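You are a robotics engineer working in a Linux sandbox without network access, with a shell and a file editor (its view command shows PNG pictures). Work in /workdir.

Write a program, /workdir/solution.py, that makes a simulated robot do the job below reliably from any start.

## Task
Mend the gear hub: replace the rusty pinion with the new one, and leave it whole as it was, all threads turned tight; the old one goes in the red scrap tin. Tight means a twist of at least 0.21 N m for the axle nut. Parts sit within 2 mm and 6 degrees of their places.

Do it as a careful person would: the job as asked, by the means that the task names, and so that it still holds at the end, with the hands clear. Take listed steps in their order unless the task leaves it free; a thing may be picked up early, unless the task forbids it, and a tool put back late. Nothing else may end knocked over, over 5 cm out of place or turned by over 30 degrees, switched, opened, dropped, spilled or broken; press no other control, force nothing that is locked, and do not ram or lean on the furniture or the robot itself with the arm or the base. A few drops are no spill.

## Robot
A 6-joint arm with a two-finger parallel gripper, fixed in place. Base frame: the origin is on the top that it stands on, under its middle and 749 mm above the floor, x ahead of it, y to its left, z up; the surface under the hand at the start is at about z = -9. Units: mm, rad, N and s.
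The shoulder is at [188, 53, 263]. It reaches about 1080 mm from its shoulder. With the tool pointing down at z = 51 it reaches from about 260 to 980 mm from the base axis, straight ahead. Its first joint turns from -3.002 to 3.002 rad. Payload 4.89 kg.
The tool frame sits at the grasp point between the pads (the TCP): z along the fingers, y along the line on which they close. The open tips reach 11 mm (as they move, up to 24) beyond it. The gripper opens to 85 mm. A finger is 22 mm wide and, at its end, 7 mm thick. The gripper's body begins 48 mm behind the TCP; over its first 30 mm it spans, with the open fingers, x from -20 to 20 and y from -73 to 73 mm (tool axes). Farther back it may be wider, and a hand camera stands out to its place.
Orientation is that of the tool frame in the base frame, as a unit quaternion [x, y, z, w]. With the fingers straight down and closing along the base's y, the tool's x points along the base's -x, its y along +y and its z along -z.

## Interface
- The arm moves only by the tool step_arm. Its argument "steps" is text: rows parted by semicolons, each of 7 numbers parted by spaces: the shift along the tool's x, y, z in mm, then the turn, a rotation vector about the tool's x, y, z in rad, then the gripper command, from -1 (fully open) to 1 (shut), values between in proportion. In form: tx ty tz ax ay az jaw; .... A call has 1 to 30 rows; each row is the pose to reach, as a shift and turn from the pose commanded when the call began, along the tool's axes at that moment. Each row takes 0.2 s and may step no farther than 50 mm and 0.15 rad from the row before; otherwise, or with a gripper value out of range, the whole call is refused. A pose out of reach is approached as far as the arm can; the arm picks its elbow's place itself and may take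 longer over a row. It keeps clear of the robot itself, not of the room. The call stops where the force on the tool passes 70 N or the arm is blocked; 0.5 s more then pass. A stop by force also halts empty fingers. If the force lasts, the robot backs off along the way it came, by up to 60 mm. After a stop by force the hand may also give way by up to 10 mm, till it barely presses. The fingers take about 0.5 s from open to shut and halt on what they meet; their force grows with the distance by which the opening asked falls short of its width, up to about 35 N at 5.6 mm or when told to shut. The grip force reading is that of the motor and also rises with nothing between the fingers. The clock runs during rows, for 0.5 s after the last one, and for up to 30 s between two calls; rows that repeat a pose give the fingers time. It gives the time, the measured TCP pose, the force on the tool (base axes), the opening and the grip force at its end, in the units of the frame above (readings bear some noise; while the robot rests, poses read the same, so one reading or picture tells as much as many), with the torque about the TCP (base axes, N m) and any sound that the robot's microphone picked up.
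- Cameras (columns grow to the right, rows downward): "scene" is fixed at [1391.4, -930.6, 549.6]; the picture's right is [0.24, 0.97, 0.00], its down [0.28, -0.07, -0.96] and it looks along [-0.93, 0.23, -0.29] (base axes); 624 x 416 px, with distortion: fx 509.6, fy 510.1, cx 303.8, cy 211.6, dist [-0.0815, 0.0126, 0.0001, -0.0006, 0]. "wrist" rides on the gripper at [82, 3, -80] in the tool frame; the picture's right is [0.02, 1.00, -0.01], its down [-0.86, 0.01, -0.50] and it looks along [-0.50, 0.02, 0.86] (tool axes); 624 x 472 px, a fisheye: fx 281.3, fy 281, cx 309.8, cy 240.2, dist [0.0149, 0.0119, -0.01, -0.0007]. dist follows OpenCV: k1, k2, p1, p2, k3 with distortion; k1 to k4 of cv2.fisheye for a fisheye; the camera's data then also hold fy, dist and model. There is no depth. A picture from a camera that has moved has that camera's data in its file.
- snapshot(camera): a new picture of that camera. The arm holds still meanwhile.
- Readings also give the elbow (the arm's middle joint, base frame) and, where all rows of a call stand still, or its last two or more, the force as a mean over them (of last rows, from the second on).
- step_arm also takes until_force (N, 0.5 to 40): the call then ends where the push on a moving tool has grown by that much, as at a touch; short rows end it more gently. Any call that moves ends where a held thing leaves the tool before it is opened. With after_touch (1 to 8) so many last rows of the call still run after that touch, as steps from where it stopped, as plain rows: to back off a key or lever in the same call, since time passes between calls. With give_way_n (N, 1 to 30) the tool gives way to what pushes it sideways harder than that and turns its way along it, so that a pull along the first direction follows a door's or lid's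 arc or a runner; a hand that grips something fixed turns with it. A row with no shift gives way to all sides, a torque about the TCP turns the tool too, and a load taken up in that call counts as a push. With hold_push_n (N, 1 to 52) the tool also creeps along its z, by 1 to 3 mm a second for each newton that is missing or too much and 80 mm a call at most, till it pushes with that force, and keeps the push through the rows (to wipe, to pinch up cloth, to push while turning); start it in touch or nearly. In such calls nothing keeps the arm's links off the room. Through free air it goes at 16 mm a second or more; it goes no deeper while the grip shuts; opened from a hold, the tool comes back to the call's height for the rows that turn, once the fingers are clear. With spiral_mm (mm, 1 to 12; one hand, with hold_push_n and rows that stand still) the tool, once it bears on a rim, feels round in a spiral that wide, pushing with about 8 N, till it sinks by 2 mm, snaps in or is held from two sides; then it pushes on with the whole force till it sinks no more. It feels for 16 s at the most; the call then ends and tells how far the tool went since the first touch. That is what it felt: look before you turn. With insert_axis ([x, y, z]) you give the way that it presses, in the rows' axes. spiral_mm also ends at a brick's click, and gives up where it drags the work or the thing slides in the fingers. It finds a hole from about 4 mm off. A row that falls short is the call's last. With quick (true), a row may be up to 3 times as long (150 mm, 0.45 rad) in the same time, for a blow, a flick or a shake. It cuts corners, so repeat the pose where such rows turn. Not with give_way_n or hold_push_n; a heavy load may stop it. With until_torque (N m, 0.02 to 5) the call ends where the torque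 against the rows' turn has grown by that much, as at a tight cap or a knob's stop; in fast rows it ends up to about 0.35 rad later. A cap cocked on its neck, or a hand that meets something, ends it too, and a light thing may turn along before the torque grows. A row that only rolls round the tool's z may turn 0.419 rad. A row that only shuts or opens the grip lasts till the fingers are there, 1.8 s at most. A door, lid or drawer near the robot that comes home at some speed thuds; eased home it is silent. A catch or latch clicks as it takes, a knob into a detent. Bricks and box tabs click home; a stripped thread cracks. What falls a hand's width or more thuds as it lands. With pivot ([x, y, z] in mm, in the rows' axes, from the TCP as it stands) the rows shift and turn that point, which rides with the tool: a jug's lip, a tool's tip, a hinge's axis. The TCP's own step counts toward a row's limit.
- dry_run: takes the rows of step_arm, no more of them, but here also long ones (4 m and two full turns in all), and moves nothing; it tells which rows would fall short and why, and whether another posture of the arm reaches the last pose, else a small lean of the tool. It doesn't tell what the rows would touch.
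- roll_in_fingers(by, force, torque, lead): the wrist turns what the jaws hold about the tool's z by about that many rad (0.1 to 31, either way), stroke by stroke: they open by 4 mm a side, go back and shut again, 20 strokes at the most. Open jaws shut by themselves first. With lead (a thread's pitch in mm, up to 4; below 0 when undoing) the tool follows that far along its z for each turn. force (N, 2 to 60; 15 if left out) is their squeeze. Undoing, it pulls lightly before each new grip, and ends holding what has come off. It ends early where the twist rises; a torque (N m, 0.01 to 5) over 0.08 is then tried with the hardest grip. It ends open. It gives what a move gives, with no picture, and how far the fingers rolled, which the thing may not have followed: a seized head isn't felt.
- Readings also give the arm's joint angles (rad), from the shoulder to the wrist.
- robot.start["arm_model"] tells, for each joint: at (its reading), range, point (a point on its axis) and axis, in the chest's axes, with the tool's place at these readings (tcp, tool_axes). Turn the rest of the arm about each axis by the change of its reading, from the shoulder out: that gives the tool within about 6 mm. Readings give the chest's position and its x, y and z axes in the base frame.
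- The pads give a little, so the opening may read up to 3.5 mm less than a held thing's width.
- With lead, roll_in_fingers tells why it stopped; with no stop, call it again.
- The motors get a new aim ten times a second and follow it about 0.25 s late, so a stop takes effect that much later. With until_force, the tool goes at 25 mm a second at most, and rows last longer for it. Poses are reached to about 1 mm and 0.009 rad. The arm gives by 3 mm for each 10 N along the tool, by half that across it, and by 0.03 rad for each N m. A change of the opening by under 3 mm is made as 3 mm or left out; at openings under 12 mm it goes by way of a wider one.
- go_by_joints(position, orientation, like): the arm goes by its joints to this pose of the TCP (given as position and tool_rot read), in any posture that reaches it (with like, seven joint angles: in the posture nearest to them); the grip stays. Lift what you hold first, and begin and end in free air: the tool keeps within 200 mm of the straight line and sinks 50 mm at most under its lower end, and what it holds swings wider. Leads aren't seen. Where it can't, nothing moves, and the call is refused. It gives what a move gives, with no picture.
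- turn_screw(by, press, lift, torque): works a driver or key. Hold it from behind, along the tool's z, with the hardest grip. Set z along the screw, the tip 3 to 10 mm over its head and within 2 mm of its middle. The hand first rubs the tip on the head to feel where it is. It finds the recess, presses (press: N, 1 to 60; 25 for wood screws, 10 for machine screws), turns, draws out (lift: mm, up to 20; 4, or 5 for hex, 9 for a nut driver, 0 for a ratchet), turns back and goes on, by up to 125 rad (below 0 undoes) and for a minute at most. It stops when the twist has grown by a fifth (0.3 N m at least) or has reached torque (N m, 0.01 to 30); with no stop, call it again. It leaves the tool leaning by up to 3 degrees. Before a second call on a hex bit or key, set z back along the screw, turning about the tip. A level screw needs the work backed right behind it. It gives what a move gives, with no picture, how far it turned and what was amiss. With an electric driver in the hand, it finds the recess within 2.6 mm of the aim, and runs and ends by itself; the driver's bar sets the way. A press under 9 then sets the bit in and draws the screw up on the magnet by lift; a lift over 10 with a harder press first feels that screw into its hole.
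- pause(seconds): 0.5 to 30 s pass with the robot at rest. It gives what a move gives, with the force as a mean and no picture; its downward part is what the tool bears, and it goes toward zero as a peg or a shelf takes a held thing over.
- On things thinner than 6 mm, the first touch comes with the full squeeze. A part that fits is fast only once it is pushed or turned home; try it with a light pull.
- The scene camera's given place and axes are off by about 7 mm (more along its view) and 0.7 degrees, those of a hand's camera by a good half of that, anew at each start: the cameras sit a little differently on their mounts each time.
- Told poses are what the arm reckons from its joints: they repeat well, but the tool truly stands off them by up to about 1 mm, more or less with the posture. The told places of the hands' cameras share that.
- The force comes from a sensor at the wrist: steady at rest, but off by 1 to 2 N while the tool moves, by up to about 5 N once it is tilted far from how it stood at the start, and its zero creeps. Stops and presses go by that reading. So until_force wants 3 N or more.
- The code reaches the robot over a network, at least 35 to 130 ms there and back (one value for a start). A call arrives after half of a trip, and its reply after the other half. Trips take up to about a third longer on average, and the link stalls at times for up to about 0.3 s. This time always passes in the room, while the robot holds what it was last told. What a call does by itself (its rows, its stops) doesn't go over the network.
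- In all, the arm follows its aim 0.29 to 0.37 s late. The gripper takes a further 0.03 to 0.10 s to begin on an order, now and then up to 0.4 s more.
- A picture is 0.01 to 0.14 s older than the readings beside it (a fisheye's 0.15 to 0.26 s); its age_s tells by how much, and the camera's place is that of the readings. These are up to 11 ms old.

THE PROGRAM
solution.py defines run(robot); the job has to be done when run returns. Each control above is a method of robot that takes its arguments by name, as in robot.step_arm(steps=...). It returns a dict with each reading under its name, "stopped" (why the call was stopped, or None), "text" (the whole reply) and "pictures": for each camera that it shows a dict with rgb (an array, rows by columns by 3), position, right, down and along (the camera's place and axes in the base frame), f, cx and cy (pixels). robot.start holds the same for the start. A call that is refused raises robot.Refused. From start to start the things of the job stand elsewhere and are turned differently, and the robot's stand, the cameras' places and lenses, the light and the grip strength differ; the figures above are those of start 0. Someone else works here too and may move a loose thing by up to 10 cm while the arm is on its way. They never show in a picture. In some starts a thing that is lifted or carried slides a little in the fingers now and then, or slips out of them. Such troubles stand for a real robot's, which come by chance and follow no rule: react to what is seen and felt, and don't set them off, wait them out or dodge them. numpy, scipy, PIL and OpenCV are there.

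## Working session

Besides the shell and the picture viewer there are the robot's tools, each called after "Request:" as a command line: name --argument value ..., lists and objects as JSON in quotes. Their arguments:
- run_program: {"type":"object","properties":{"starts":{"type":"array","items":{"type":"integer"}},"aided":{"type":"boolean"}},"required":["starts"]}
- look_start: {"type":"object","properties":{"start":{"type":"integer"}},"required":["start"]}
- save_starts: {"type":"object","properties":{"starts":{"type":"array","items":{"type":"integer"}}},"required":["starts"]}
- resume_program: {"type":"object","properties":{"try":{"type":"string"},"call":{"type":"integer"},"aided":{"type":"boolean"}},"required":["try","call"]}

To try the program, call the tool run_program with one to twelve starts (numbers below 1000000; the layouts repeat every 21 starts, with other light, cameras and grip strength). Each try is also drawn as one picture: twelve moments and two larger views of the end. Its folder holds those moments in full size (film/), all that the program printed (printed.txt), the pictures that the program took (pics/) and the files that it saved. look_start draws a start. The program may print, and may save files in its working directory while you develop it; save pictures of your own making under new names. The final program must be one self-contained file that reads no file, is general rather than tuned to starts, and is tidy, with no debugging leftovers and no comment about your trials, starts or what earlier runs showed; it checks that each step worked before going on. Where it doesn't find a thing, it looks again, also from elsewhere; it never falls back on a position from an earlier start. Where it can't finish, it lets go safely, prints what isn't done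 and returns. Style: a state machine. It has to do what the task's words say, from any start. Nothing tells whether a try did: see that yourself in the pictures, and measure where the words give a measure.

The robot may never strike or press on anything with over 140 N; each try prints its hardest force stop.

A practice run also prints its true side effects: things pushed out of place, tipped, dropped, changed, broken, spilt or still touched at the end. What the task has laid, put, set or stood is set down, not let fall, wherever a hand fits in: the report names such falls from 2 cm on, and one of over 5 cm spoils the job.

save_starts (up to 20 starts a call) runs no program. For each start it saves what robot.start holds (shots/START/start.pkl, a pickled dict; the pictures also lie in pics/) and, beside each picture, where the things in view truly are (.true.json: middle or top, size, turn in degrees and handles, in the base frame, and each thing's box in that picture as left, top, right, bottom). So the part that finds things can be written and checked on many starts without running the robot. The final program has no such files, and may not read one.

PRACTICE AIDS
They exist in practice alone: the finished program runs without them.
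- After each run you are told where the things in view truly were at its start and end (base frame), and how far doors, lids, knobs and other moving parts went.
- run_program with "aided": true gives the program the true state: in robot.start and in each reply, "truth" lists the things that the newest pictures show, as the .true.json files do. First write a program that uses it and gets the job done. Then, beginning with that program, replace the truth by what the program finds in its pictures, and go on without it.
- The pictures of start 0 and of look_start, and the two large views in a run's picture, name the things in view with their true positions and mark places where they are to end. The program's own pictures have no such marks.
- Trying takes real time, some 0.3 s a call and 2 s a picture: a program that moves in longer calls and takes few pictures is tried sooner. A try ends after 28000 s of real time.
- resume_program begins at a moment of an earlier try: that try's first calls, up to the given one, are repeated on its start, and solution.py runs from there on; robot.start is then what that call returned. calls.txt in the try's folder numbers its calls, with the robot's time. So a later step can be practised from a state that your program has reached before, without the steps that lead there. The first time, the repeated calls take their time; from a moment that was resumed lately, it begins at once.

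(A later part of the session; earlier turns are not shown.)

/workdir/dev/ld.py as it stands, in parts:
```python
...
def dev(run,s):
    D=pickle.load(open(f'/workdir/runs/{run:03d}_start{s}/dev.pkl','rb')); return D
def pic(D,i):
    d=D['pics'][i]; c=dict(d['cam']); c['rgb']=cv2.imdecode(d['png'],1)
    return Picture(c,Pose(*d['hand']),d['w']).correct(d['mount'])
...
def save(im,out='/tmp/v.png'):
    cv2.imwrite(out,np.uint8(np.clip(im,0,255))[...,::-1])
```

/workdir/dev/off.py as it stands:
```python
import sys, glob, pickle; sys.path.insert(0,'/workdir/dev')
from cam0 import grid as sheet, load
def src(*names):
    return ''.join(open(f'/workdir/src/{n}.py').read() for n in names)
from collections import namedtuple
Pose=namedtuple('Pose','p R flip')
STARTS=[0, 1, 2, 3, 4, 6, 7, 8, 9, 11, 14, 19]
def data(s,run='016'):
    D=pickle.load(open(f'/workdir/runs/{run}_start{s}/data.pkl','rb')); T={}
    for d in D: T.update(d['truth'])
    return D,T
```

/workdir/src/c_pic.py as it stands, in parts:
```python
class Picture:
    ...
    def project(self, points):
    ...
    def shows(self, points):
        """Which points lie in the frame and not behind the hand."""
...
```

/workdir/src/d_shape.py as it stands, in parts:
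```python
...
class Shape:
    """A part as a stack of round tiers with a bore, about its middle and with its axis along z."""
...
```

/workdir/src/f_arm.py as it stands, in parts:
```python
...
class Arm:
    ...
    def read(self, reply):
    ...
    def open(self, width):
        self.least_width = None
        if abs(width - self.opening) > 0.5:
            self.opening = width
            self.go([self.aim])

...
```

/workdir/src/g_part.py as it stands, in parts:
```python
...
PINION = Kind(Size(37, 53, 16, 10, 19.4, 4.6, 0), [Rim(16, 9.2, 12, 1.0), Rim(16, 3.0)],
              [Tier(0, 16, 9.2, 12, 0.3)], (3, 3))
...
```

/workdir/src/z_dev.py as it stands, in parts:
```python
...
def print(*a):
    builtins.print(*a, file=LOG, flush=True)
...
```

Request:
run_program --starts '[0,1,3,6,10,11]' --aided true

```text
start 0: the program ran to its end; ended at 713 s after 448 calls; force stops 0; side effects: none; picture: runs/020_start0/film.png
truly, at the start (base frame, mm): hub holder middle [128.0, -559.0, 53.0], turned 106.0 degrees; new pinion middle [40.0, -396.0, 3.0], turned -83.0 degrees; hub shell middle [128.0, -559.0, 49.0], turned 106.0 degrees; sprocket middle [128.0, -559.0, 90.0], turned 106.0 degrees; axle nut middle [128.0, -559.0, 103.0], turned -88.0 degrees; hub scrap top [292.0, -665.0, -5.0], turned 111.0 degrees; red scrap tin middle [292.0, -665.0, 6.0], turned 111.0 degrees
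truly, at the end (base frame, mm): hub holder middle [128.0, -559.0, 53.0], turned 106.0 degrees; hub shell middle [128.0, -559.0, 49.0], turned 105.0 degrees; sprocket middle [128.0, -559.0, 90.0], turned 105.0 degrees; axle nut middle [128.0, -559.0, 102.0], turned -22.0 degrees; rusty pinion middle [292.0, -666.0, 3.0], turned 120.0 degrees; hub scrap top [292.0, -665.0, -5.0], turned 111.0 degrees; red scrap tin middle [292.0, -665.0, 6.0], turned 111.0 degrees; green spares dish middle [46.0, -389.0, -4.0], turned 113.0 degrees; leaflet middle [229.0, -906.0, 116.0], turned 135.0 degrees
left [] clock 712.7

start 1: the program ran to its end; ended at 808 s after 478 calls; force stops 0; side effects: none; picture: runs/020_start1/film.png
truly, at the start (base frame, mm): hub holder middle [322.0, -155.0, 57.0], turned -138.0 degrees; new pinion middle [84.0, -243.0, 9.0], turned -60.0 degrees; hub shell middle [322.0, -155.0, 53.0], turned -138.0 degrees; sprocket middle [322.0, -155.0, 93.0], turned -138.0 degrees; axle nut middle [322.0, -155.0, 105.0], turned 20.0 degrees; hub scrap top [541.0, -159.0, 1.0], turned -174.0 degrees; green spares dish middle [96.0, -242.0, 3.0], turned 166.0 degrees; orange half middle [416.0, -701.0, 179.0], turned -122.0 degrees
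truly, at the end (base frame, mm): hub holder middle [322.0, -155.0, 57.0], turned -138.0 degrees; hub shell middle [323.0, -155.0, 53.0], turned -135.0 degrees; sprocket middle [323.0, -154.0, 93.0], turned -138.0 degrees; axle nut middle [322.0, -155.0, 104.0], turned -159.0 degrees; rusty pinion middle [541.0, -158.0, 9.0], turned -90.0 degrees; hub scrap top [541.0, -159.0, 1.0], turned -174.0 degrees; red scrap tin middle [541.0, -159.0, 11.0], turned -174.0 degrees; green spares dish middle [96.0, -242.0, 3.0], turned 166.0 degrees
left [] clock 808.1

start 3: the program ran to its end; ended at 867 s after 497 calls; force stops 0; side effects: none; picture: runs/020_start3/film.png
truly, at the start (base frame, mm): hub holder middle [371.0, -13.0, 61.0], turned -104.0 degrees; new pinion middle [184.0, -93.0, 9.0], turned 41.0 degrees; hub shell middle [371.0, -13.0, 56.0], turned -104.0 degrees; sprocket middle [371.0, -13.0, 99.0], turned -104.0 degrees; axle nut middle [371.0, -13.0, 112.0], turned -14.0 degrees; hub scrap top [275.0, 211.0, 0.0], turned -92.0 degrees; leaflet middle [702.0, 97.0, 126.0], turned -150.0 degrees; red scrap tin middle [275.0, 211.0, 11.0], turned -92.0 degrees
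truly, at the end (base frame, mm): hub holder middle [371.0, -13.0, 61.0], turned -104.0 degrees; hub shell middle [371.0, -14.0, 56.0], turned -102.0 degrees; sprocket middle [371.0, -13.0, 99.0], turned -104.0 degrees; axle nut middle [371.0, -13.0, 111.0], turned 126.0 degrees; rusty pinion middle [276.0, 212.0, 9.0], turned -59.0 degrees; hub scrap top [275.0, 211.0, 0.0], turned -92.0 degrees; green spares dish middle [176.0, -107.0, 2.0], turned -122.0 degrees; red scrap tin middle [275.0, 211.0, 11.0], turned -92.0 degrees; leaflet middle [702.0, 97.0, 126.0], turned -150.0 degrees; orange half middle [703.0, -267.0, 179.0], turned -77.0 degrees
truly, parts that move: reamer turns from 0 (shut) to 360 (open) degrees: -0 at the start, -0 to -0 on the way, -0 at the end; timer start button slides from 0 (shut) to 3 (open) mm: -0 at the start, -0 to -0 on the way, -0 at the end
left [] clock 867.0

start 6: the program ran to its end; ended at 426 s after 231 calls; force stops 0; side effects: none; picture: runs/020_start6/film.png
truly, at the start (base frame, mm): hub holder middle [262.0, -226.0, 63.0], turned 169.0 degrees; new pinion middle [52.0, -269.0, 11.0], turned -99.0 degrees; hub shell middle [262.0, -226.0, 58.0], turned 169.0 degrees; sprocket middle [262.0, -226.0, 100.0], turned 169.0 degrees; axle nut middle [262.0, -226.0, 112.0], turned 169.0 degrees; hub scrap top [475.0, -173.0, 3.0], turned 175.0 degrees; orange half middle [357.0, -708.0, 180.0], turned -122.0 degrees; reamer middle [48.0, -793.0, 325.0], turned to -0.0 degrees (shut 0.0, open 360.0); green spares dish middle [63.0, -252.0, 5.0], turned -147.0 degrees
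truly, at the end (base frame, mm): hub holder middle [262.0, -226.0, 63.0], turned 169.0 degrees; pinion middle [242.0, -233.0, 47.0], turned 169.0 degrees; pinion middle [277.0, -239.0, 47.0], turned 169.0 degrees; new pinion middle [62.0, -278.0, 11.0], turned -100.0 degrees; gear ring middle [126.0, -435.0, 19.0], turned 138.0 degrees; hub shell middle [368.0, 44.0, 27.0], turned -132.0 degrees; sprocket carrier middle [264.0, -421.0, 13.0], turned 139.0 degrees; sprocket middle [368.0, -91.0, 5.0], turned -164.0 degrees; axle nut middle [202.0, -361.0, 6.0], turned -25.0 degrees; rusty pinion middle [474.0, -172.0, 11.0], turned 150.0 degrees; hub scrap top [475.0, -173.0, 3.0], turned 175.0 degrees; green spares dish middle [63.0, -252.0, 5.0], turned -147.0 degrees; orange t-shirt middle [-249.0, -328.0, 36.0], its own corners (two of the hem, then the upper outer ends) [[-241.0, -261.0, 1.0], [-229.0, -326.0, 0.0], [-316.0, -349.0, 20.0], [-195.0, -270.0, 0.0]], the middle of its top edge [-283.0, -425.0, 0.0], 15% lying open; red scrap tin middle [475.0, -173.0, 14.0], turned 175.0 degrees
truly, parts that move: reamer turns from 0 (shut) to 360 (open) degrees: -0 at the start, -0 to -0 on the way, -0 at the end
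left [('new pinion', 'hub'), ('gear ring', 'hub')] clock 425.8

start 10: the program ran to its end; ended at 1002 s after 559 calls; force stops 0; side effects: none; picture: runs/020_start10/film.png
truly, at the start (base frame, mm): hub holder middle [431.0, -279.0, 52.0], turned 161.0 degrees; new pinion middle [225.0, -264.0, 4.0], turned 91.0 degrees; hub shell middle [431.0, -279.0, 48.0], turned 161.0 degrees; sprocket middle [431.0, -279.0, 88.0], turned 161.0 degrees; axle nut middle [431.0, -279.0, 99.0], turned 161.0 degrees; hub scrap top [470.0, -100.0, -5.0], turned -161.0 degrees; green spares dish middle [236.0, -249.0, -2.0], turned 162.0 degrees; red scrap tin middle [470.0, -100.0, 6.0], turned -161.0 degrees
truly, at the end (base frame, mm): hub holder middle [431.0, -279.0, 52.0], turned 161.0 degrees; hub shell middle [430.0, -279.0, 48.0], turned 162.0 degrees; sprocket middle [431.0, -279.0, 88.0], turned 161.0 degrees; axle nut middle [431.0, -279.0, 99.0], turned -6.0 degrees; rusty pinion middle [470.0, -99.0, 3.0], turned -120.0 degrees; hub scrap top [470.0, -100.0, -5.0], turned -161.0 degrees; red scrap tin middle [470.0, -100.0, 6.0], turned -161.0 degrees; green spares dish middle [236.0, -249.0, -2.0], turned 162.0 degrees; leaflet middle [796.0, -402.0, 124.0], turned -168.0 degrees; orange half middle [539.0, -702.0, 174.0], turned -121.0 degrees
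left [] clock 1001.5

start 11: the program ran to its end; ended at 958 s after 547 calls; force stops 0; side effects: none; picture: runs/020_start11/film.png
truly, at the start (base frame, mm): hub holder middle [349.0, -170.0, 53.0], turned -163.0 degrees; new pinion middle [48.0, -224.0, 4.0], turned -4.0 degrees; hub shell middle [349.0, -170.0, 49.0], turned -163.0 degrees; sprocket middle [349.0, -170.0, 88.0], turned -163.0 degrees; axle nut middle [349.0, -170.0, 100.0], turned -163.0 degrees; hub scrap top [506.0, -91.0, -4.0], turned -173.0 degrees; red scrap tin middle [506.0, -91.0, 7.0], turned -173.0 degrees; leaflet middle [676.0, -303.0, 119.0], turned -169.0 degrees
truly, at the end (base frame, mm): hub holder middle [349.0, -170.0, 53.0], turned -163.0 degrees; hub shell middle [348.0, -170.0, 49.0], turned -164.0 degrees; sprocket middle [347.0, -170.0, 88.0], turned -144.0 degrees; axle nut middle [349.0, -170.0, 100.0], turned -15.0 degrees; rusty pinion middle [506.0, -90.0, 4.0], turned -150.0 degrees; hub scrap top [506.0, -91.0, -4.0], turned -173.0 degrees; red scrap tin middle [506.0, -91.0, 7.0], turned -173.0 degrees; green spares dish middle [69.0, -213.0, -2.0], turned -118.0 degrees; leaflet middle [676.0, -303.0, 119.0], turned -169.0 degrees
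truly, parts that move: reamer turns from 0 (shut) to 360 (open) degrees: -0 at the start, -0 to -0 on the way, -0 at the end
left [] clock 958.2
```

```bash
cd /workdir/runs && grep -v '^    \.' 020_start0/log.txt | cut -c1-220
```

```text
== find_hub
nut score 0.10
== look_over_table
nut score 0.22
== measure_hub
12 [1.02 2.71 3.8 ]
felt -4.77
felt 1.16
hub [ 127.22 -558.75  -10.57] scale 1.0391179509033472 nut 109.31956854720036 mount [ 1.11  2.22  4.36  0.01 -0.01 -0.  ]
== make_plan
leaflet 660 134.0 74 [112. 496.]
green score 0.69
red score 0.71
== locate nut
  seen 0.72 moved [0.19 0.11] phase -1.0 pic 15 [('axle nut', [-0.6, 0.4, -0.5], -88.0, 0)]
== grasp nut
== unscrew nut
== lift nut
== park nut
  true in hand [-0.4  -0.66 -0.1 ] tilt 0 yaw 122.0
share green 0.0
share red 0.0
down 0.89
== locate sprocket
  seen 0.54 moved [0.09 0.16] phase 12.2 pic 17 [('sprocket', [-0.6, 0.5, -1.0], 106.0, 0)]
== grasp sprocket
== lift sprocket
== park sprocket
  true in hand [-0.98  0.05 -2.06] tilt 0 yaw 75.0
share green 0.0
share red 0.0
down -0.08
== locate carrier
  seen 0.51 moved [0.67 0.16] phase -0.1 pic 19 [('sprocket carrier', [-0.0, 0.5, -0.6], 106.0, 0)]
== grasp carrier
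== lift carrier
== park carrier
  true in hand [-0.42 -0.89 -1.77] tilt 0 yaw 135.0
share green 0.0
share red 0.0
down 0.53
== locate shell
  seen 0.66 moved [0.15 0.29] phase 1.4 pic 21 [('hub shell', [-0.3, 0.7, -1.4], 106.0, 0)]
== grasp shell
== lift shell
== park shell
  true in hand [-0.56  0.23 -2.15] tilt 0 yaw 136.0
share green 0.0
share red 0.0
down -0.32
== locate gear ring
  seen 0.66 moved [-0.45  0.24] phase -1.6 pic 23 [('gear ring', [-0.9, -0.3, -1.1], 106.0, 0)]
== grasp gear ring
== lift gear ring
== park gear ring
  true in hand [ 0.36 -0.21 -1.52] tilt 1 yaw 106.0
share green 0.0
share red 0.0
down -0.05
== locate rusty pinion
red score 0.70
  seen 0.50 moved [-0.35 -0.1 ] phase -0.1 pic 26 [('hub holder', [-0.9, 0.5, -1.6], 106.0, 0)]
seats [-104.03   15.97  135.97] [0.7  0.46 0.66] [25.9 24.8 25.6] [-0.06 -0.24] [-0.11 -0.56] [ 0.2  -0.41] [0.91 1.95 0.9 ]
== grasp rusty pinion
== lift rusty pinion
== scrap rusty pinion
  true in hand [-0.38 -0.69 -2.1 ] tilt 0 yaw 120.0
share red 0.99
down -0.15
red score 0.69
== locate new pinion
  seen 0.50 moved [ 0.07 -0.72] phase -0.0 pic 29 [('hub holder', [-0.6, -0.2, -1.6], 106.0, 0)]
seats [-104.05   15.95  135.95] [0.49 0.2  0.45] [24.4 14.  25.7] [0.03 0.03] [-0.54 -0.39] [ 0.29 -0.19] [0.95 0.91 0.94]
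  seen 0.68 moved [-7.84 -7.68] phase 17.0 pic 30 [('new pinion', [-0.9, -0.2, -1.6], -83.0, 0)]
green score 0.70
== grasp new pinion
== lift new pinion
== fit new pinion
  true in hand [ 0.08 -0.16 -1.21] tilt 0 yaw -45.0
in hand new pinion 0.45 [-0.98  0.23  0.19] -0.1
== check_seat new pinion
  seen 0.50 moved [-0.27  0.23] phase -0.1 pic 32 [('hub holder', [-0.9, 0.5, -1.6], 106.0, 0)]
seats [ 15.79 135.79 255.79] [0.73 0.46 0.46] [24.3 25.6 23.8] [0.16 0.03] [0.14 0.02] [-0.05  0.25] [0.89 0.91 0.94]
== locate gear ring
  seen 0.51 moved [ 0.11 -0.15] phase 1.1 pic 33 [('hub holder', [-0.6, 0.2, -1.6], 106.0, 0)]
  seen 0.60 moved [-0.16 -0.35] phase -0.2 pic 34 [('gear ring', [-0.6, 0.4, -1.7], 105.0, 0)]
== grasp gear ring
== lift gear ring
== fit gear ring
  true in hand [-0.15  0.27 -2.39] tilt 0 yaw 106.0
in hand gear ring 0.5 [-2.75 -0.35 -0.01] 0.7
== check_seat gear ring
felt 0.53
== locate shell
  seen 0.58 moved [0.08 0.06] phase 0.8 pic 36 [('gear ring', [-0.6, 0.4, -2.1], 106.0, 0)]
  seen 0.49 moved [ 0.58 -0.31] phase -1.6 pic 37 [('hub shell', [0.1, -0.0, -1.6], 136.0, 0)]
== grasp shell
== lift shell
== fit shell
  true in hand [ 0.07  0.3  -1.13] tilt 0 yaw 105.0
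in hand shell 0.32 [-2.36  0.29  0.  ] -0.8
== check_seat shell
felt 0.41
== locate carrier
  seen 0.61 moved [ 0.33 -0.04] phase 0.5 pic 39 [('hub shell', [-0.3, 0.3, -1.4], 105.0, 0)]
  seen 0.51 moved [ 0.05 -0.31] phase -0.1 pic 40 [('sprocket carrier', [-0.6, -0.1, -1.6], 135.0, 0)]
== grasp carrier
== lift carrier
== fit carrier
  true in hand [ 0.32  1.02 -1.39] tilt 0 yaw 106.0
in hand carrier 0.45 [-2.16  0.44 -0.01] -1.6
== check_seat carrier
felt 0.41
== locate sprocket
  seen 0.50 moved [ 0.28 -0.11] phase 1.2 pic 42 [('sprocket carrier', [-0.3, 0.2, -0.6], 106.0, 0)]
  seen 0.65 moved [-0.14  0.07] phase 1.8 pic 43 [('sprocket', [-0.6, -0.5, -1.6], 75.0, 0)]
== grasp sprocket
== lift sprocket
== fit sprocket
  true in hand [ 0.05  0.92 -0.91] tilt 1 yaw 106.0
in hand sprocket 0.28 [ 0.06  0.21 -0.  ] 8.8
== check_seat sprocket
felt 0.53
== locate nut
  seen 0.59 moved [-0.14 -0.35] phase 11.9 pic 45 [('sprocket', [-0.6, -0.1, -1.0], 105.0, 0)]
  seen 0.75 moved [-0.29  0.35] phase -0.4 pic 46 [('axle nut', [-1.1, -0.5, -1.6], 123.0, 0)]
== grasp nut
== lift nut
== fit nut
  true in hand [-0.64  0.   -2.28] tilt 0 yaw 90.0
in hand nut 0.57 [-2.33 -0.26  0.02] 178.4
== tighten nut
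== check_nut nut
felt 0.66
== leave
The hub is mended: new pinion in, nut tight, the rusty pinion in the tin.
```

```bash
cd /workdir/runs && grep -v '^    \.' 020_start6/log.txt | cut -c1-220 | tail -45; for s in 1 3 10 11; do echo "#### $s"; grep -E '^[a-z_]+: |LIE|lies|Trace' 020_start$s/log.txt | cut -c1-200; done
```

```text
park: no clear way leads to the place
== back_off new pinion
== park new pinion
park: no clear way leads to the place
== back_off new pinion
== park new pinion
park: no clear way leads to the place
== back_off new pinion
== park new pinion
park: no clear way leads to the place
== back_off new pinion
== park new pinion
park: no clear way leads to the place
== back_off new pinion
== park new pinion
park: no clear way leads to the place
== back_off new pinion
== park new pinion
park: no clear way leads to the place
== back_off new pinion
== park new pinion
park: no clear way leads to the place
== back_off new pinion
== park new pinion
park: no clear way leads to the place
== back_off new pinion
== park new pinion
park: no clear way leads to the place
== back_off new pinion
== park new pinion
park: no clear way leads to the place
== back_off new pinion
== park new pinion
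park: no clear way leads to the place
== back_off new pinion
== park new pinion
park: no clear way leads to the place
== back_off new pinion
== park new pinion
park: no clear way leads to the place
== back_off new pinion
== park new pinion
park: no clear way leads to the place
== give_up new pinion
Not done: new pinion to the hub; gear ring to the hub; shell to the hub; carrier to the hub; sprocket to the hub; nut to the hub
#### 1
lift: the part left the fingers
lies [((0.13), 171), ((0.12), 8), ((0.02), 164), ((-0.03), 43), ((-0.03), 31), ((-0.05), 153)]
  LIE 0.13 [-104. -211.    8.] tilt 171 pic 34 true [-104. -209.    9.] 0
check_upright: the new pinion isn't in sight
lift: the part left the fingers
lies [((0.66), 1), ((0.65), 0), ((0.45), 178), ((0.33), 155), ((0.33), 154), ((0.28), 159)]
  LIE 0.66 [  -0. -225.   17.] tilt 1 pic 44 true [   1. -225.   20.] 0
#### 3
lies [((0.02), 2), ((0.01), 27), ((0.01), 178), ((0.01), 179), ((-0.0), 115), ((-0.03), 4)]
  LIE 0.02 [ -70. -204.   22.] tilt 2 pic 32 true [ -73. -210.    8.] 0
check_upright: the new pinion isn't in sight
locate: no clear way leads to the place
locate: no clear way leads to the place
lies [((0.62), 1), ((0.42), 178), ((0.3), 174), ((0.28), 11), ((0.2), 168), ((0.2), 34)]
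  LIE 0.62 [  76. -135.   14.] tilt 1 pic 49 true [  76. -135.   14.] 0
#### 10
lift: the part left the fingers
lies [((0.36), 81), ((0.35), 100), ((0.33), 99), ((0.33), 98), ((0.3), 80), ((-0.09), 84)]
  LIE 0.36 [-183.   25.   15.] tilt 81 pic 32 true [-181.   25.   15.] 90
lies [((0.52), 93), ((0.52), 93), ((0.49), 87), ((0.49), 87), ((0.49), 87), ((0.48), 87)]
  LIE 0.52 [-181.   25.   13.] tilt 93 pic 36 true [-181.   25.   15.] 90
lies [((0.09), 11), ((0.07), 168), ((-0.0), 177), ((-0.01), 1), ((-0.13), 118), ((-0.14), 61)]
  LIE 0.09 [-244. -141.    9.] tilt 11 pic 41 true [-243. -140.   10.] 0
check_upright: the new pinion isn't in sight
lies [((0.08), 10), ((0.08), 174), ((-0.06), 1), ((-0.06), 179), ((-0.07), 166), ((-0.1), 65)]
  LIE 0.08 [-244. -141.    9.] tilt 10 pic 45 true [-243. -140.   10.] 0
lies [((0.09), 77), ((0.08), 103), ((0.06), 75), ((0.03), 70), ((0.01), 109), ((-0.0), 119)]
  LIE 0.09 [ -67. -202.   13.] tilt 77 pic 57 true [-243. -140.   10.] 0
lies [((-0.03), 87), ((-0.03), 93), ((-0.04), 94), ((-0.09), 69), ((-0.1), 94), ((-0.1), 111)]
  LIE -0.03 [-206.  -13.   11.] tilt 87 pic 61 true [-243. -140.   10.] 0
lies [((0.29), 179), ((0.28), 2), ((0.27), 177), ((0.07), 155), ((-0.06), 56), ((-0.11), 45)]
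  LIE 0.29 [-243. -140.    9.] tilt 179 pic 65 true [-243. -140.   10.] 0
lies [((0.09), 106), ((0.06), 73), ((0.03), 72), ((-0.03), 146), ((-0.04), 149), ((-0.04), 41)]
  LIE 0.09 [174. 216.  18.] tilt 106 pic 69 true [-243. -140.   10.] 0
lies [((0.01), 103), ((0.0), 77), ((-0.01), 16), ((-0.03), 163), ((-0.03), 103), ((-0.04), 46)]
  LIE 0.01 [-15. -39.  40.] tilt 103 pic 73 true [-243. -140.   10.] 0
#### 11
lift: the part left the fingers
park: the part left the fingers
lies [((-0.02), 115), ((-0.02), 66), ((-0.08), 123), ((-0.09), 65), ((-0.09), 111), ((-0.1), 92)]
  LIE -0.02 [-12.  70.  32.] tilt 115 pic 20 true [ 39. 205.   7.] 180
lies [((0.64), 180), ((0.64), 180), ((0.64), 180), ((0.38), 0), ((0.38), 0), ((0.35), 2)]
  LIE 0.64 [ 39. 206.   6.] tilt 180 pic 32 true [ 39. 205.   7.] 180
lies [((0.91), 1), ((0.91), 1), ((0.91), 0), ((0.91), 0), ((0.74), 180), ((0.74), 180)]
  LIE 0.91 [ 23. 256.   6.] tilt 1 pic 37 true [ 23. 255.   7.] 0
lies [((0.94), 0), ((0.79), 180), ((0.79), 180), ((0.79), 180), ((0.79), 180), ((0.78), 180)]
  LIE 0.94 [ 23. 256.   5.] tilt 0 pic 41 true [ 23. 255.   7.] 0
lies [((0.91), 1), ((0.66), 179), ((0.24), 13), ((0.19), 7), ((0.11), 10), ((0.08), 170)]
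  LIE 0.91 [165. 239.  27.] tilt 1 pic 49 true [165. 239.  27.] 0
lies [((0.35), 179), ((0.35), 1), ((0.34), 1), ((0.2), 168), ((0.08), 160), ((0.08), 19)]
  LIE 0.35 [-196. -210.    8.] tilt 179 pic 63 true [-195. -210.    9.] 0
```

```bash
cd /workdir/runs && awk '/== locate new pinion/{f=1} f' 020_start6/log.txt | head -60 | cut -c1-200
```

```text
== locate new pinion
    . 363 n9  p[ 185.4 -219.9  167.9] e[0.8 1.9 1.3] r8 h-0 F[0.2, -0.4, -0.8] T-0.02 w28.3 q6 -1.60 
  seen 0.53 moved [0.66 0.44] phase -2.8 pic 29 [('hub holder', [0.4, 0.6, -0.5], 169.0, 0)]
seats [-40.27  79.73 199.73] [0.71 0.22 0.39] [29.4 24.9 29.8] [ 0.1  -0.08] [ 0.32 -0.38] [0.14 0.34] [0.85 0.83 0.85]
    . 370 n27  p[ 125.7 -295.5  103.7] e[-0.1  0.7  1.3] r8 h150 F[0.1, 0.1, 0.1] T-0.01 w28.3 q6 1.86 
  seen 0.75 moved [ -9.47 -15.08] phase 0.7 pic 30 [('new pinion', [-0.4, -0.2, -0.5], -99.0, 0)]
    . 372 n3  p[ 132.6 -319.8   73.3] e[0.1 0.8 1.5] r3 h150 F[-0.3, 0.1, 0.1] T0.03 w28.3 q6 2.15 
  seen 0.76 moved [-0.39 -0.05] phase 0.8 pic 31 [('new pinion', [-0.8, -0.2, -0.5], -99.0, 0)]
green score 0.60
== grasp new pinion
    . 375 n3  p[  84.8 -296.    81.8] e[-0.2  1.4  1.3] r7 h140 F[-0.9, 0.4, 0.1] T0.02 w28.3 q6 2.36 
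    . 376 n1  p[  84.8 -296.    81.8] e[-0.2  1.4  1.3] r7 h140 F[-0.4, 0.7, 0.0] T0.06 w28.3 q6 2.35 
    . 378 n7 until_f=8 p[  69.8 -284.4   53.8] e[-0.5  0.7  1.3] r7 h140 F[-1.1, 0.9, 0.6] T0.05 w28.3 q6 2.31 
    . 379 n1  p[  70.5 -285.1   52.8] e[-0.3  0.7  1.6] r6 h140 F[-0.2, 0.8, 0.3] T0.08 w28.3 q6 2.31 
    . 382 n12 until_f=5 p[  59.8 -276.3   32.9] e[-0.6  0.8  1.5] r6 h140 F[-0.8, 0.9, 0.7] T0.06 w28.3 q6 2.28 
    . 383 n1  p[  59.8 -276.3   32.9] e[-0.6  0.8  1.5] r6 h140 F[-0.7, 0.9, 0.9] T0.07 w20.4 q6 2.28 
== lift new pinion
    . 386 n10 until_f=20 p[  71.4 -284.7   78.7] e[0.2 1.5 1.7] r5 h140 F[-0.7, 0.8, 0.0] T0.04 w20.4 q6 2.31 
== park new pinion
park: no clear way leads to the place
== back_off new pinion
    . 389 n4 until_f=20 p[  71.3 -284.9   93.3] e[0.1 1.3 1.1] r6 h140 F[-0.8, 0.9, -0.3] T0.05 w20.4 q6 2.31 
== park new pinion
park: no clear way leads to the place
== back_off new pinion
== park new pinion
park: no clear way leads to the place
== back_off new pinion
== park new pinion
park: no clear way leads to the place
== back_off new pinion
== park new pinion
park: no clear way leads to the place
== back_off new pinion
== park new pinion
park: no clear way leads to the place
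== back_off new pinion
== park new pinion
park: no clear way leads to the place
== back_off new pinion
== park new pinion
park: no clear way leads to the place
== back_off new pinion
== park new pinion
park: no clear way leads to the place
== back_off new pinion
== park new pinion
park: no clear way leads to the place
== back_off new pinion
== park new pinion
park: no clear way leads to the place
== back_off new pinion
== park new pinion
park: no clear way leads to the place
== back_off new pinion
== park new pinion
park: no clear way leads to the place
== back_off new pinion
== park new pinion
park: no clear way leads to the place
```

```bash
cd /workdir/runs && awk '/== locate new pinion/{f=1} /== locate gear ring/{if(f)exit} f' 020_start3/log.txt | cut -c1-170
```

```text
== locate new pinion
    . 376 n8  p[413.1  51.7 164. ] e[ 0.3  0.7 -0.4] r5 h-120 F[0.1, 0.5, -0.1] T0.01 w28.5 q6 1.85 
  seen 0.51 moved [0.16 0.21] phase -0.6 pic 29 [('hub holder', [-0.2, 0.2, -0.0], -104.0, 0)]
seats [-75.12  44.88 164.88] [0.67 0.46 0.14] [25.8 25.7 26.3] [ 0.1  -0.29] [-0.36 -0.17] [ 0.72 -1.56] [0.94 0.94 0.93]
    . 380 n10  p[ 253.6 -109.8  100.9] e[1.1 0.1 0.6] r9 h-180 F[0.6, 0.0, 0.3] T0.01 w28.5 q6 1.97 
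  seen 0.73 moved [ 7.54 12.5 ] phase 21.2 pic 30 [('new pinion', [-0.5, 0.1, -0.0], 41.0, 0)]
green score 0.49
== grasp new pinion
    . 382 n4  p[210.7 -88.6  85.9] e[ 1.3 -0.8  1.1] r7 h-169 F[-1.3, -1.2, 0.3] T-0.05 w28.5 q6 2.20 
    . 383 n1  p[210.7 -88.4  85.8] e[ 1.3 -0.6  1. ] r5 h-169 F[-1.3, -1.2, 0.4] T-0.05 w28.5 q6 2.20 
    . 386 n7 until_f=8 p[196.4 -90.9  55. ] e[ 1.5 -0.2  0.8] r7 h-169 F[-1.5, -0.8, 0.5] T-0.01 w28.5 q6 2.15 
    . 386 n1  p[194.7 -91.1  53.8] e[ 1.3 -0.7  0.5] r7 h-169 F[-1.3, -0.8, 0.3] T-0.04 w28.5 q6 2.13 
    . 387 n1  p[194.7 -91.1  53.7] e[ 1.1 -1.1  0. ] r11 h-169 F[-1.1, -0.9, 0.5] T-0.03 w28.5 q6 2.13 
    . 388 n1  p[194.7 -89.8  54.8] e[ 0.9 -0.3  0.6] r6 h-169 F[-1.5, -0.8, 0.1] T-0.04 w28.5 q6 2.15 
    . 392 n12 until_f=5 p[184.6 -91.5  33.1] e[1.1 0.  0.6] r7 h-169 F[-1.0, -1.0, 0.7] T-0.03 w28.5 q6 2.10 
    . 392 n1  p[184.5 -93.1  33.1] e[ 0.9 -0.4  1.1] r2 h-169 F[-1.4, -0.7, 0.1] T0.0 w28.5 q6 2.09 
    . 393 n1  p[184.6 -93.1  32. ] e[ 0.9 -0.9  0.6] r8 h-169 F[-1.4, -1.0, 0.3] T-0.01 w28.5 q6 2.08 
    . 394 n1  p[184.7 -93.   32.1] e[ 1.  -0.8  0.7] r10 h-169 F[-1.4, -1.2, 1.1] T-0.03 w20.0 q6 2.09 
== lift new pinion
    . 397 n10 until_f=20 p[195.1 -91.   79.3] e[ 0.8 -0.9  0.3] r7 h-169 F[-1.2, -0.8, -0.8] T-0.02 w20.0 q6 2.14 
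== park new pinion
    . 399 n6  p[ 298.5 -222.6   73.4] e[ 1.6 -0.2  0.3] r5 h-150 F[-1.1, -0.1, -0.6] T0.05 w20.0 q6 1.80 
  true in hand [-0.63 -0.06 -0.01] tilt 0 yaw 61.0
share green 0.0
share red 0.0
    . 402 n7 until_f=6 p[ 298.3 -222.3   40.8] e[1.4 0.1 0.7] r6 h-150 F[-1.2, -0.9, -0.1] T0.01 w20.0 q6 1.80 
    . 405 n17 until_f=4 p[ 298.2 -222.3   28.3] e[0. 0. 0.] r0 h-150 F[-0.9, -1.1, 0.7] T-0.01 w20.0 q6 1.80 row 14: force was asked; the commanded pose now li
down 0.2
    . 407 n1  p[ 298.2 -222.3   28.3] e[0. 0. 0.] r0 h-150 F[-1.1, -1.2, 0.4] T-0.01 w28.1 q6 1.80 
    . 409 n7 until_f=20 p[ 311.8 -214.5   59.6] e[ 0.3 -0.  -0.1] r2 h-150 F[-1.1, -1.1, -0.5] T-0.01 w28.1 q6 1.84 
    . 410 n5 until_f=20 p[ 311.7 -214.4   83.2] e[ 0.2  0.1 -0.4] r2 h-150 F[-1.4, -0.9, -0.6] T0.01 w28.1 q6 1.84 
== check_upright new pinion
    . 412 n1  p[ 311.7 -214.4   83.2] e[ 0.2  0.1 -0.4] r2 h-150 F[-1.2, -0.6, -0.6] T0.02 w85.1 q6 1.84 
    . 414 n6  p[ 316.6 -227.5   84.2] e[ 0.4 -0.1  0.1] r4 h180 F[0.3, 0.1, 0.0] T0.0 w85.1 q6 2.01 
    . 418 n15  p[ 291.7 -204.3   83.9] e[ 0.1 -0.1 -0.2] r3 h-60 F[0.3, 0.2, 0.4] T0.0 w85.1 q6 -0.13 
    . 422 n15  p[ 284.3 -237.8   83.7] e[ 0.5 -0.6 -0.4] r3 h60 F[0.7, 0.9, -0.2] T0.01 w85.1 q6 -2.28 
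    . 424 n1  p[ 284.3 -237.8   83.7] e[ 0.5 -0.6 -0.4] r3 h60 F[0.7, 0.7, -0.1] T0.0 w85.1 q6 -2.28 
lies [((0.02), 2), ((0.01), 27), ((0.01), 178), ((0.01), 179), ((-0.0), 115), ((-0.03), 4)]
  LIE 0.02 [ -70. -204.   22.] tilt 2 pic 32 true [ -73. -210.    8.] 0
check_upright: the new pinion isn't in sight
== back_off new pinion
    . 431 n1 until_f=20 p[ 284.  -238.    85.7] e[ 0.2 -0.8 -0.7] r3 h60 F[0.6, 0.6, -0.3] T0.0 w85.1 q6 -2.28 
== locate new pinion
    . 433 n1  p[ 283.9 -237.7   86.4] e[ 0.1 -0.5  0. ] r2 h60 F[0.5, 0.5, -0.4] T-0.01 w28.1 q6 -2.28 
    . 435 n7  p[366.4 -89.5 164.1] e[ 0.2 -0.1 -0.3] r3 h90 F[0.6, 0.1, 0.1] T0.0 w28.1 q6 -2.29 
  seen 0.54 moved [-0.18 -0.03] phase 0.4 pic 36 [('hub holder', [-0.5, 0.1, -0.0], -104.0, 0)]
seats [ 44.62 164.62 284.62] [0.72 0.18 0.44] [25.8 25.7 25.4] [0. 0.] [ 0.66 -0.65] [ 0.61 -0.15] [0.94 0.92 0.97]
    . 438 n9  p[ 254.8 -287.1   96.3] e[-0.2 -0.2  0. ] r3 h60 F[0.9, 0.3, 0.2] T0.01 w28.1 q6 -2.42 
  seen 0.61 moved [0.15 0.24] phase 10.8 pic 37 [('new pinion', [-0.7, 0.3, -0.0], 61.0, 0)]
== grasp new pinion
    . 441 n5  p[ 297.1 -208.7   82.7] e[-0.  -0.4  0. ] r4 h91 F[0.7, -0.1, -0.2] T-0.01 w28.1 q6 -2.68 
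    . 443 n8 until_f=8 p[ 297.3 -216.1   43.7] e[ 0.1 -0.3  0.3] r3 h91 F[0.8, 0.1, 0.0] T-0.01 w28.1 q6 -2.69 
    . 446 n10 until_f=5 p[ 296.8 -219.5   26. ] e[-0.5 -0.3  0.3] r3 h91 F[0.9, 0.0, -0.2] T-0.01 w28.1 q6 -2.70 
    . 447 n1  p[ 297.6 -218.8   24.9] e[-0.2  0.2 -0.5] r3 h91 F[0.9, 0.2, 0.2] T-0.01 w28.1 q6 -2.70 
    . 448 n1  p[ 297.8 -218.8   26.2] e[0.4 0.6 0. ] r4 h91 F[0.6, 0.1, -0.1] T0.0 w28.1 q6 -2.69 
    . 449 n1  p[ 296.9 -219.6   26.1] e[-0.   0.3  0.4] r7 h91 F[0.8, 0.4, 0.2] T0.0 w28.1 q6 -2.70 
    . 450 n1  p[ 296.9 -219.6   26. ] e[-0.   0.3  0.3] r6 h91 F[1.0, 0.3, -0.5] T-0.01 w20.0 q6 -2.71 
== lift new pinion
    . 453 n10 until_f=20 p[ 296.2 -215.2   74.7] e[-0.5 -0.  -0.5] r6 h91 F[0.8, -0.1, -1.1] T-0.01 w20.0 q6 -2.70 
== fit new pinion
    . 460 n30  p[350.  -47.1 168. ] e[ 0.1 -0.2  0.2] r3 h-140 F[1.2, -0.4, -0.9] T0.01 w20.0 q6 1.77 
    . 462 n7  p[347.7  -7.4 167.6] e[ 0.3 -0.4 -0.2] r3 h166 F[1.3, 0.0, -0.5] T0.0 w20.0 q6 2.82 
  true in hand [-0.08  0.18  0.58] tilt 0 yaw 136.0
in hand new pinion 0.47 [ 0.5  -0.16 -0.1 ] -0.1
    . 466 n17 until_f=6 p[348.   -7.3  86.2] e[ 0.6 -0.3  0.2] r4 h166 F[0.8, 0.4, -0.3] T-0.02 w20.0 q6 2.82 
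    . 467 n1  p[347.   -6.8  86. ] e[ 0.2 -0.2  0.2] r7 h166 F[0.9, 0.7, -0.3] T-0.03 w20.0 q6 2.82 
    . 471 n19 until_f=4.5 p[347.2  -6.8  65.8] e[0. 0. 0.] r0 h166 F[1.4, 0.3, 0.6] T-0.01 w20.0 q6 2.82 row 16: force was asked; the commanded pose now li
== check_seat new pinion
    . 472 n1  p[347.2  -6.8  65.8] e[0. 0. 0.] r0 h166 F[1.2, 0.4, 0.1] T-0.01 w28.9 q6 2.82 
    . 477 n20 until_f=20 p[347.2  -6.7 162.4] e[0.  0.1 0.1] r0 h166 F[1.4, 0.4, -0.6] T-0.02 w28.9 q6 2.82 
    . 480 n11  p[413.1  50.5 164.2] e[ 0.3 -0.6 -0.2] r8 h-120 F[0.1, 0.4, 0.3] T0.0 w28.9 q6 1.86 
  seen 0.50 moved [0.01 0.12] phase 0.1 pic 39 [('hub holder', [-0.3, 0.2, -0.0], -104.0, 0)]
seats [-75.18  44.82 164.82] [0.66 0.52 0.68] [25.8 26.2 23.4] [ 0.13 -0.39] [-0.35 -0.29] [-0.34 -0.43] [0.95 0.94 0.93]
```

```bash
cd /workdir/dev && cat ld.py ed.py && cat t6.py
```

```text
exec(open('/workdir/dev/off.py').read())
exec(src('a_head','b_kin','c_pic','d_match','d_shape','e_survey','f_arm','g_pilot','g_part','h_job'))
np.set_printoptions(suppress=True, precision=2, linewidth=220)
def dev(run,s):
    D=pickle.load(open(f'/workdir/runs/{run:03d}_start{s}/dev.pkl','rb')); return D
def pic(D,i):
    d=D['pics'][i]; c=dict(d['cam']); c['rgb']=cv2.imdecode(d['png'],1)
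    return Picture(c,Pose(*d['hand']),d['w']).correct(d['mount'])
def tfoot(D,i,name):
    x=D['pics'][i]['truth'][name]; return at_height(x['centre'],x['foot_top_z'][0])
def save(im,out='/tmp/v.png'):
    cv2.imwrite(out,np.uint8(np.clip(im,0,255))[...,::-1])
def sub(f,a,b):
    f='/workdir/src/'+f; s=open(f).read(); assert s.count(a)==1,(f,s.count(a),a); open(f,'w').write(s.replace(a,b))
def cut(f,a,z,b):
    """replace from a up to (not including) z"""
    f='/workdir/src/'+f; s=open(f).read(); assert s.count(a)==1,(f,s.count(a),a); i=s.index(a); j=s.index(z,i+1); open(f,'w').write(s[:i]+b+s[j:])
import os; os.environ['OMP_NUM_THREADS']='1'; os.environ['OPENBLAS_NUM_THREADS']='1'
exec(open('ld.py').read())
cv2.setNumThreads(1)
SOL={'nut':([Tier(0,12.3,15.17)],(4.7,4.7)),'sprocket':([Tier(0,3,34.2,18,2.4),Tier(3,11,16.8)],(10.8,10.8)),
'carrier':([Tier(0,7,14.3),Tier(7,15,21.8),Tier(15,26,10.2)],(4.8,4.8)),
'shell':([Tier(0,35.5,36.8),Tier(1,3.5,44.9),Tier(29.5,32,44.9),Tier(35.5,52,22.3)],(34,14.8)),
'gear ring':([Tier(0,22.3,32.9),Tier(22.3,37,14.4)],(29.5,4.8)),'rusty pinion':([Tier(0,16,9.2,12,0.3)],(3,3))}
SOL['new pinion']=SOL['rusty pinion']
NAMES = {'nut': 'axle nut', 'sprocket': 'sprocket', 'carrier': 'sprocket carrier', 'shell': 'hub shell', 'gear ring': 'gear ring', 'rusty pinion': 'rusty pinion', 'new pinion': 'new pinion'}
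import io, contextlib
def one(a):
    s,k=a
    D=dev(19,s); _,name,n,place,places,posts=[x for x in D['seen'] if x[0]=='drop'][k]
    P=[pic(D,i) for i in range(n,min(n+4,len(D['pics'])))]
    sh=Shape(*SOL[name],D['scale']); t=time.time()
    x=D['pics'][n]['truth'].get(NAMES[name]); hz=D['hub'][2]
    floors=[hz,hz+17] if apart(place,D['hub'])>40 else hz+np.array([30,42,55,70])
    b=io.StringIO()
    with contextlib.redirect_stdout(b): L=find_lie(P,sh,place,15+sh.radius,floors)
    txt=f"{s} {name} {time.time()-t:.0f}s {b.getvalue().strip()[5:].replace('(','').replace(')','').replace(', ',' ')} " + (f"true tilt {x['tilt']} d {(L.middle-x['centre']).round(1)}" if x else '')
    im=cv2.resize(np.uint8(P[0].rgb),None,fx=1.5,fy=1.5); px,_=sh.drawn(P[0],L.middle,L.R,sh.toothed)
    for q in px[::2]: cv2.circle(im,(int(q.real*1.5+.75),int(q.imag*1.5+.75)),0,(0,255,0),-1)
    c=(P[0].project(L.middle)*1.5).astype(int); im=np.pad(im,((100,100),(100,100),(0,0)))[c[1]:c[1]+200,c[0]:c[0]+200].copy()
    cv2.putText(im,f'{s} {name}',(2,12),0,0.45,(255,255,0))
    return txt,im
if __name__=='__main__':
    jobs=[(s,k) for s in (0,2,3,4,6,7,9,10) for k,x in enumerate([x for x in dev(19,s)['seen'] if x[0]=='drop']) if len(sys.argv)<2 or x[1].split()[-1] in sys.argv[1:]]
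    from multiprocessing import Pool
    R=Pool(os.cpu_count()).map(one,jobs)
    for t,_ in sorted(R,key=lambda r:r[0].split()[1]): print(t)
    ims=[r[1] for r in R if 'nut' not in r[0]]
    while len(ims)%7: ims.append(ims[0]*0)
    save(np.vstack([np.hstack(ims[k:k+7]) for k in range(0,len(ims),7)]))
```

```bash
cd /workdir/dev && cat > t7.py <<'E'
exec(open('ld.py').read())
rows=[]
for s,n in ((3,32),(1,34),(10,41),(10,65),(11,63)):
    D=dev(20,s); ims=[]
    x=D['pics'][n]['truth']['new pinion']; sh=Shape(PINION.tiers,PINION.bores,D['scale'])
    for i in range(n,n+4):
        P=pic(D,i); c=P.project(np.array(x['centre'],float)).astype(int)
        im=np.pad(P.rgb,((40,40),(40,40),(0,0)))[c[1]:c[1]+80,c[0]:c[0]+80]
        im=cv2.resize(im,None,fx=3.5,fy=3.5,interpolation=cv2.INTER_CUBIC)
        ims.append(im)
        print(s,i,P.place-x['centre'],P.shows(np.array([x['centre']],float)))
    rows.append(np.hstack(ims))
save(np.vstack(rows))
E
python3 t7.py
```

```text
3 32 [-69.52   0.47 162.34] [ True]
3 33 [ 33.11 -60.49 162.56] [ True]
3 34 [ 34.52  59.12 162.56] [ True]
3 35 [ 34.52  59.12 162.56] [ True]
1 34 [ 34.46  54.33 164.53] [ True]
1 35 [ 30.58 -59.17 163.72] [ True]
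1 36 [-64.95   0.82 164.23] [ True]
1 37 [-64.95   0.82 164.23] [ True]
10 41 [-37.25 -50.22 159.13] [ True]
10 42 [-24.5   67.53 159.14] [ True]
10 43 [ 70.47  -1.6  159.17] [ True]
10 44 [ 70.47  -1.5  159.17] [ True]
10 65 [-27.75 -49.32 159.83] [ True]
10 66 [-15.83  67.75 159.11] [ True]
10 67 [ 80.57  -0.9  159.03] [ True]
10 68 [ 80.57  -0.9  158.93] [ True]
11 63 [ 34.05  61.71 158.46] [ True]
11 64 [-70.5   -1.41 159.09] [ True]
11 65 [ 36.47 -59.62 158.8 ] [ True]
11 66 [ 36.47 -59.62 158.8 ] [ True]
```

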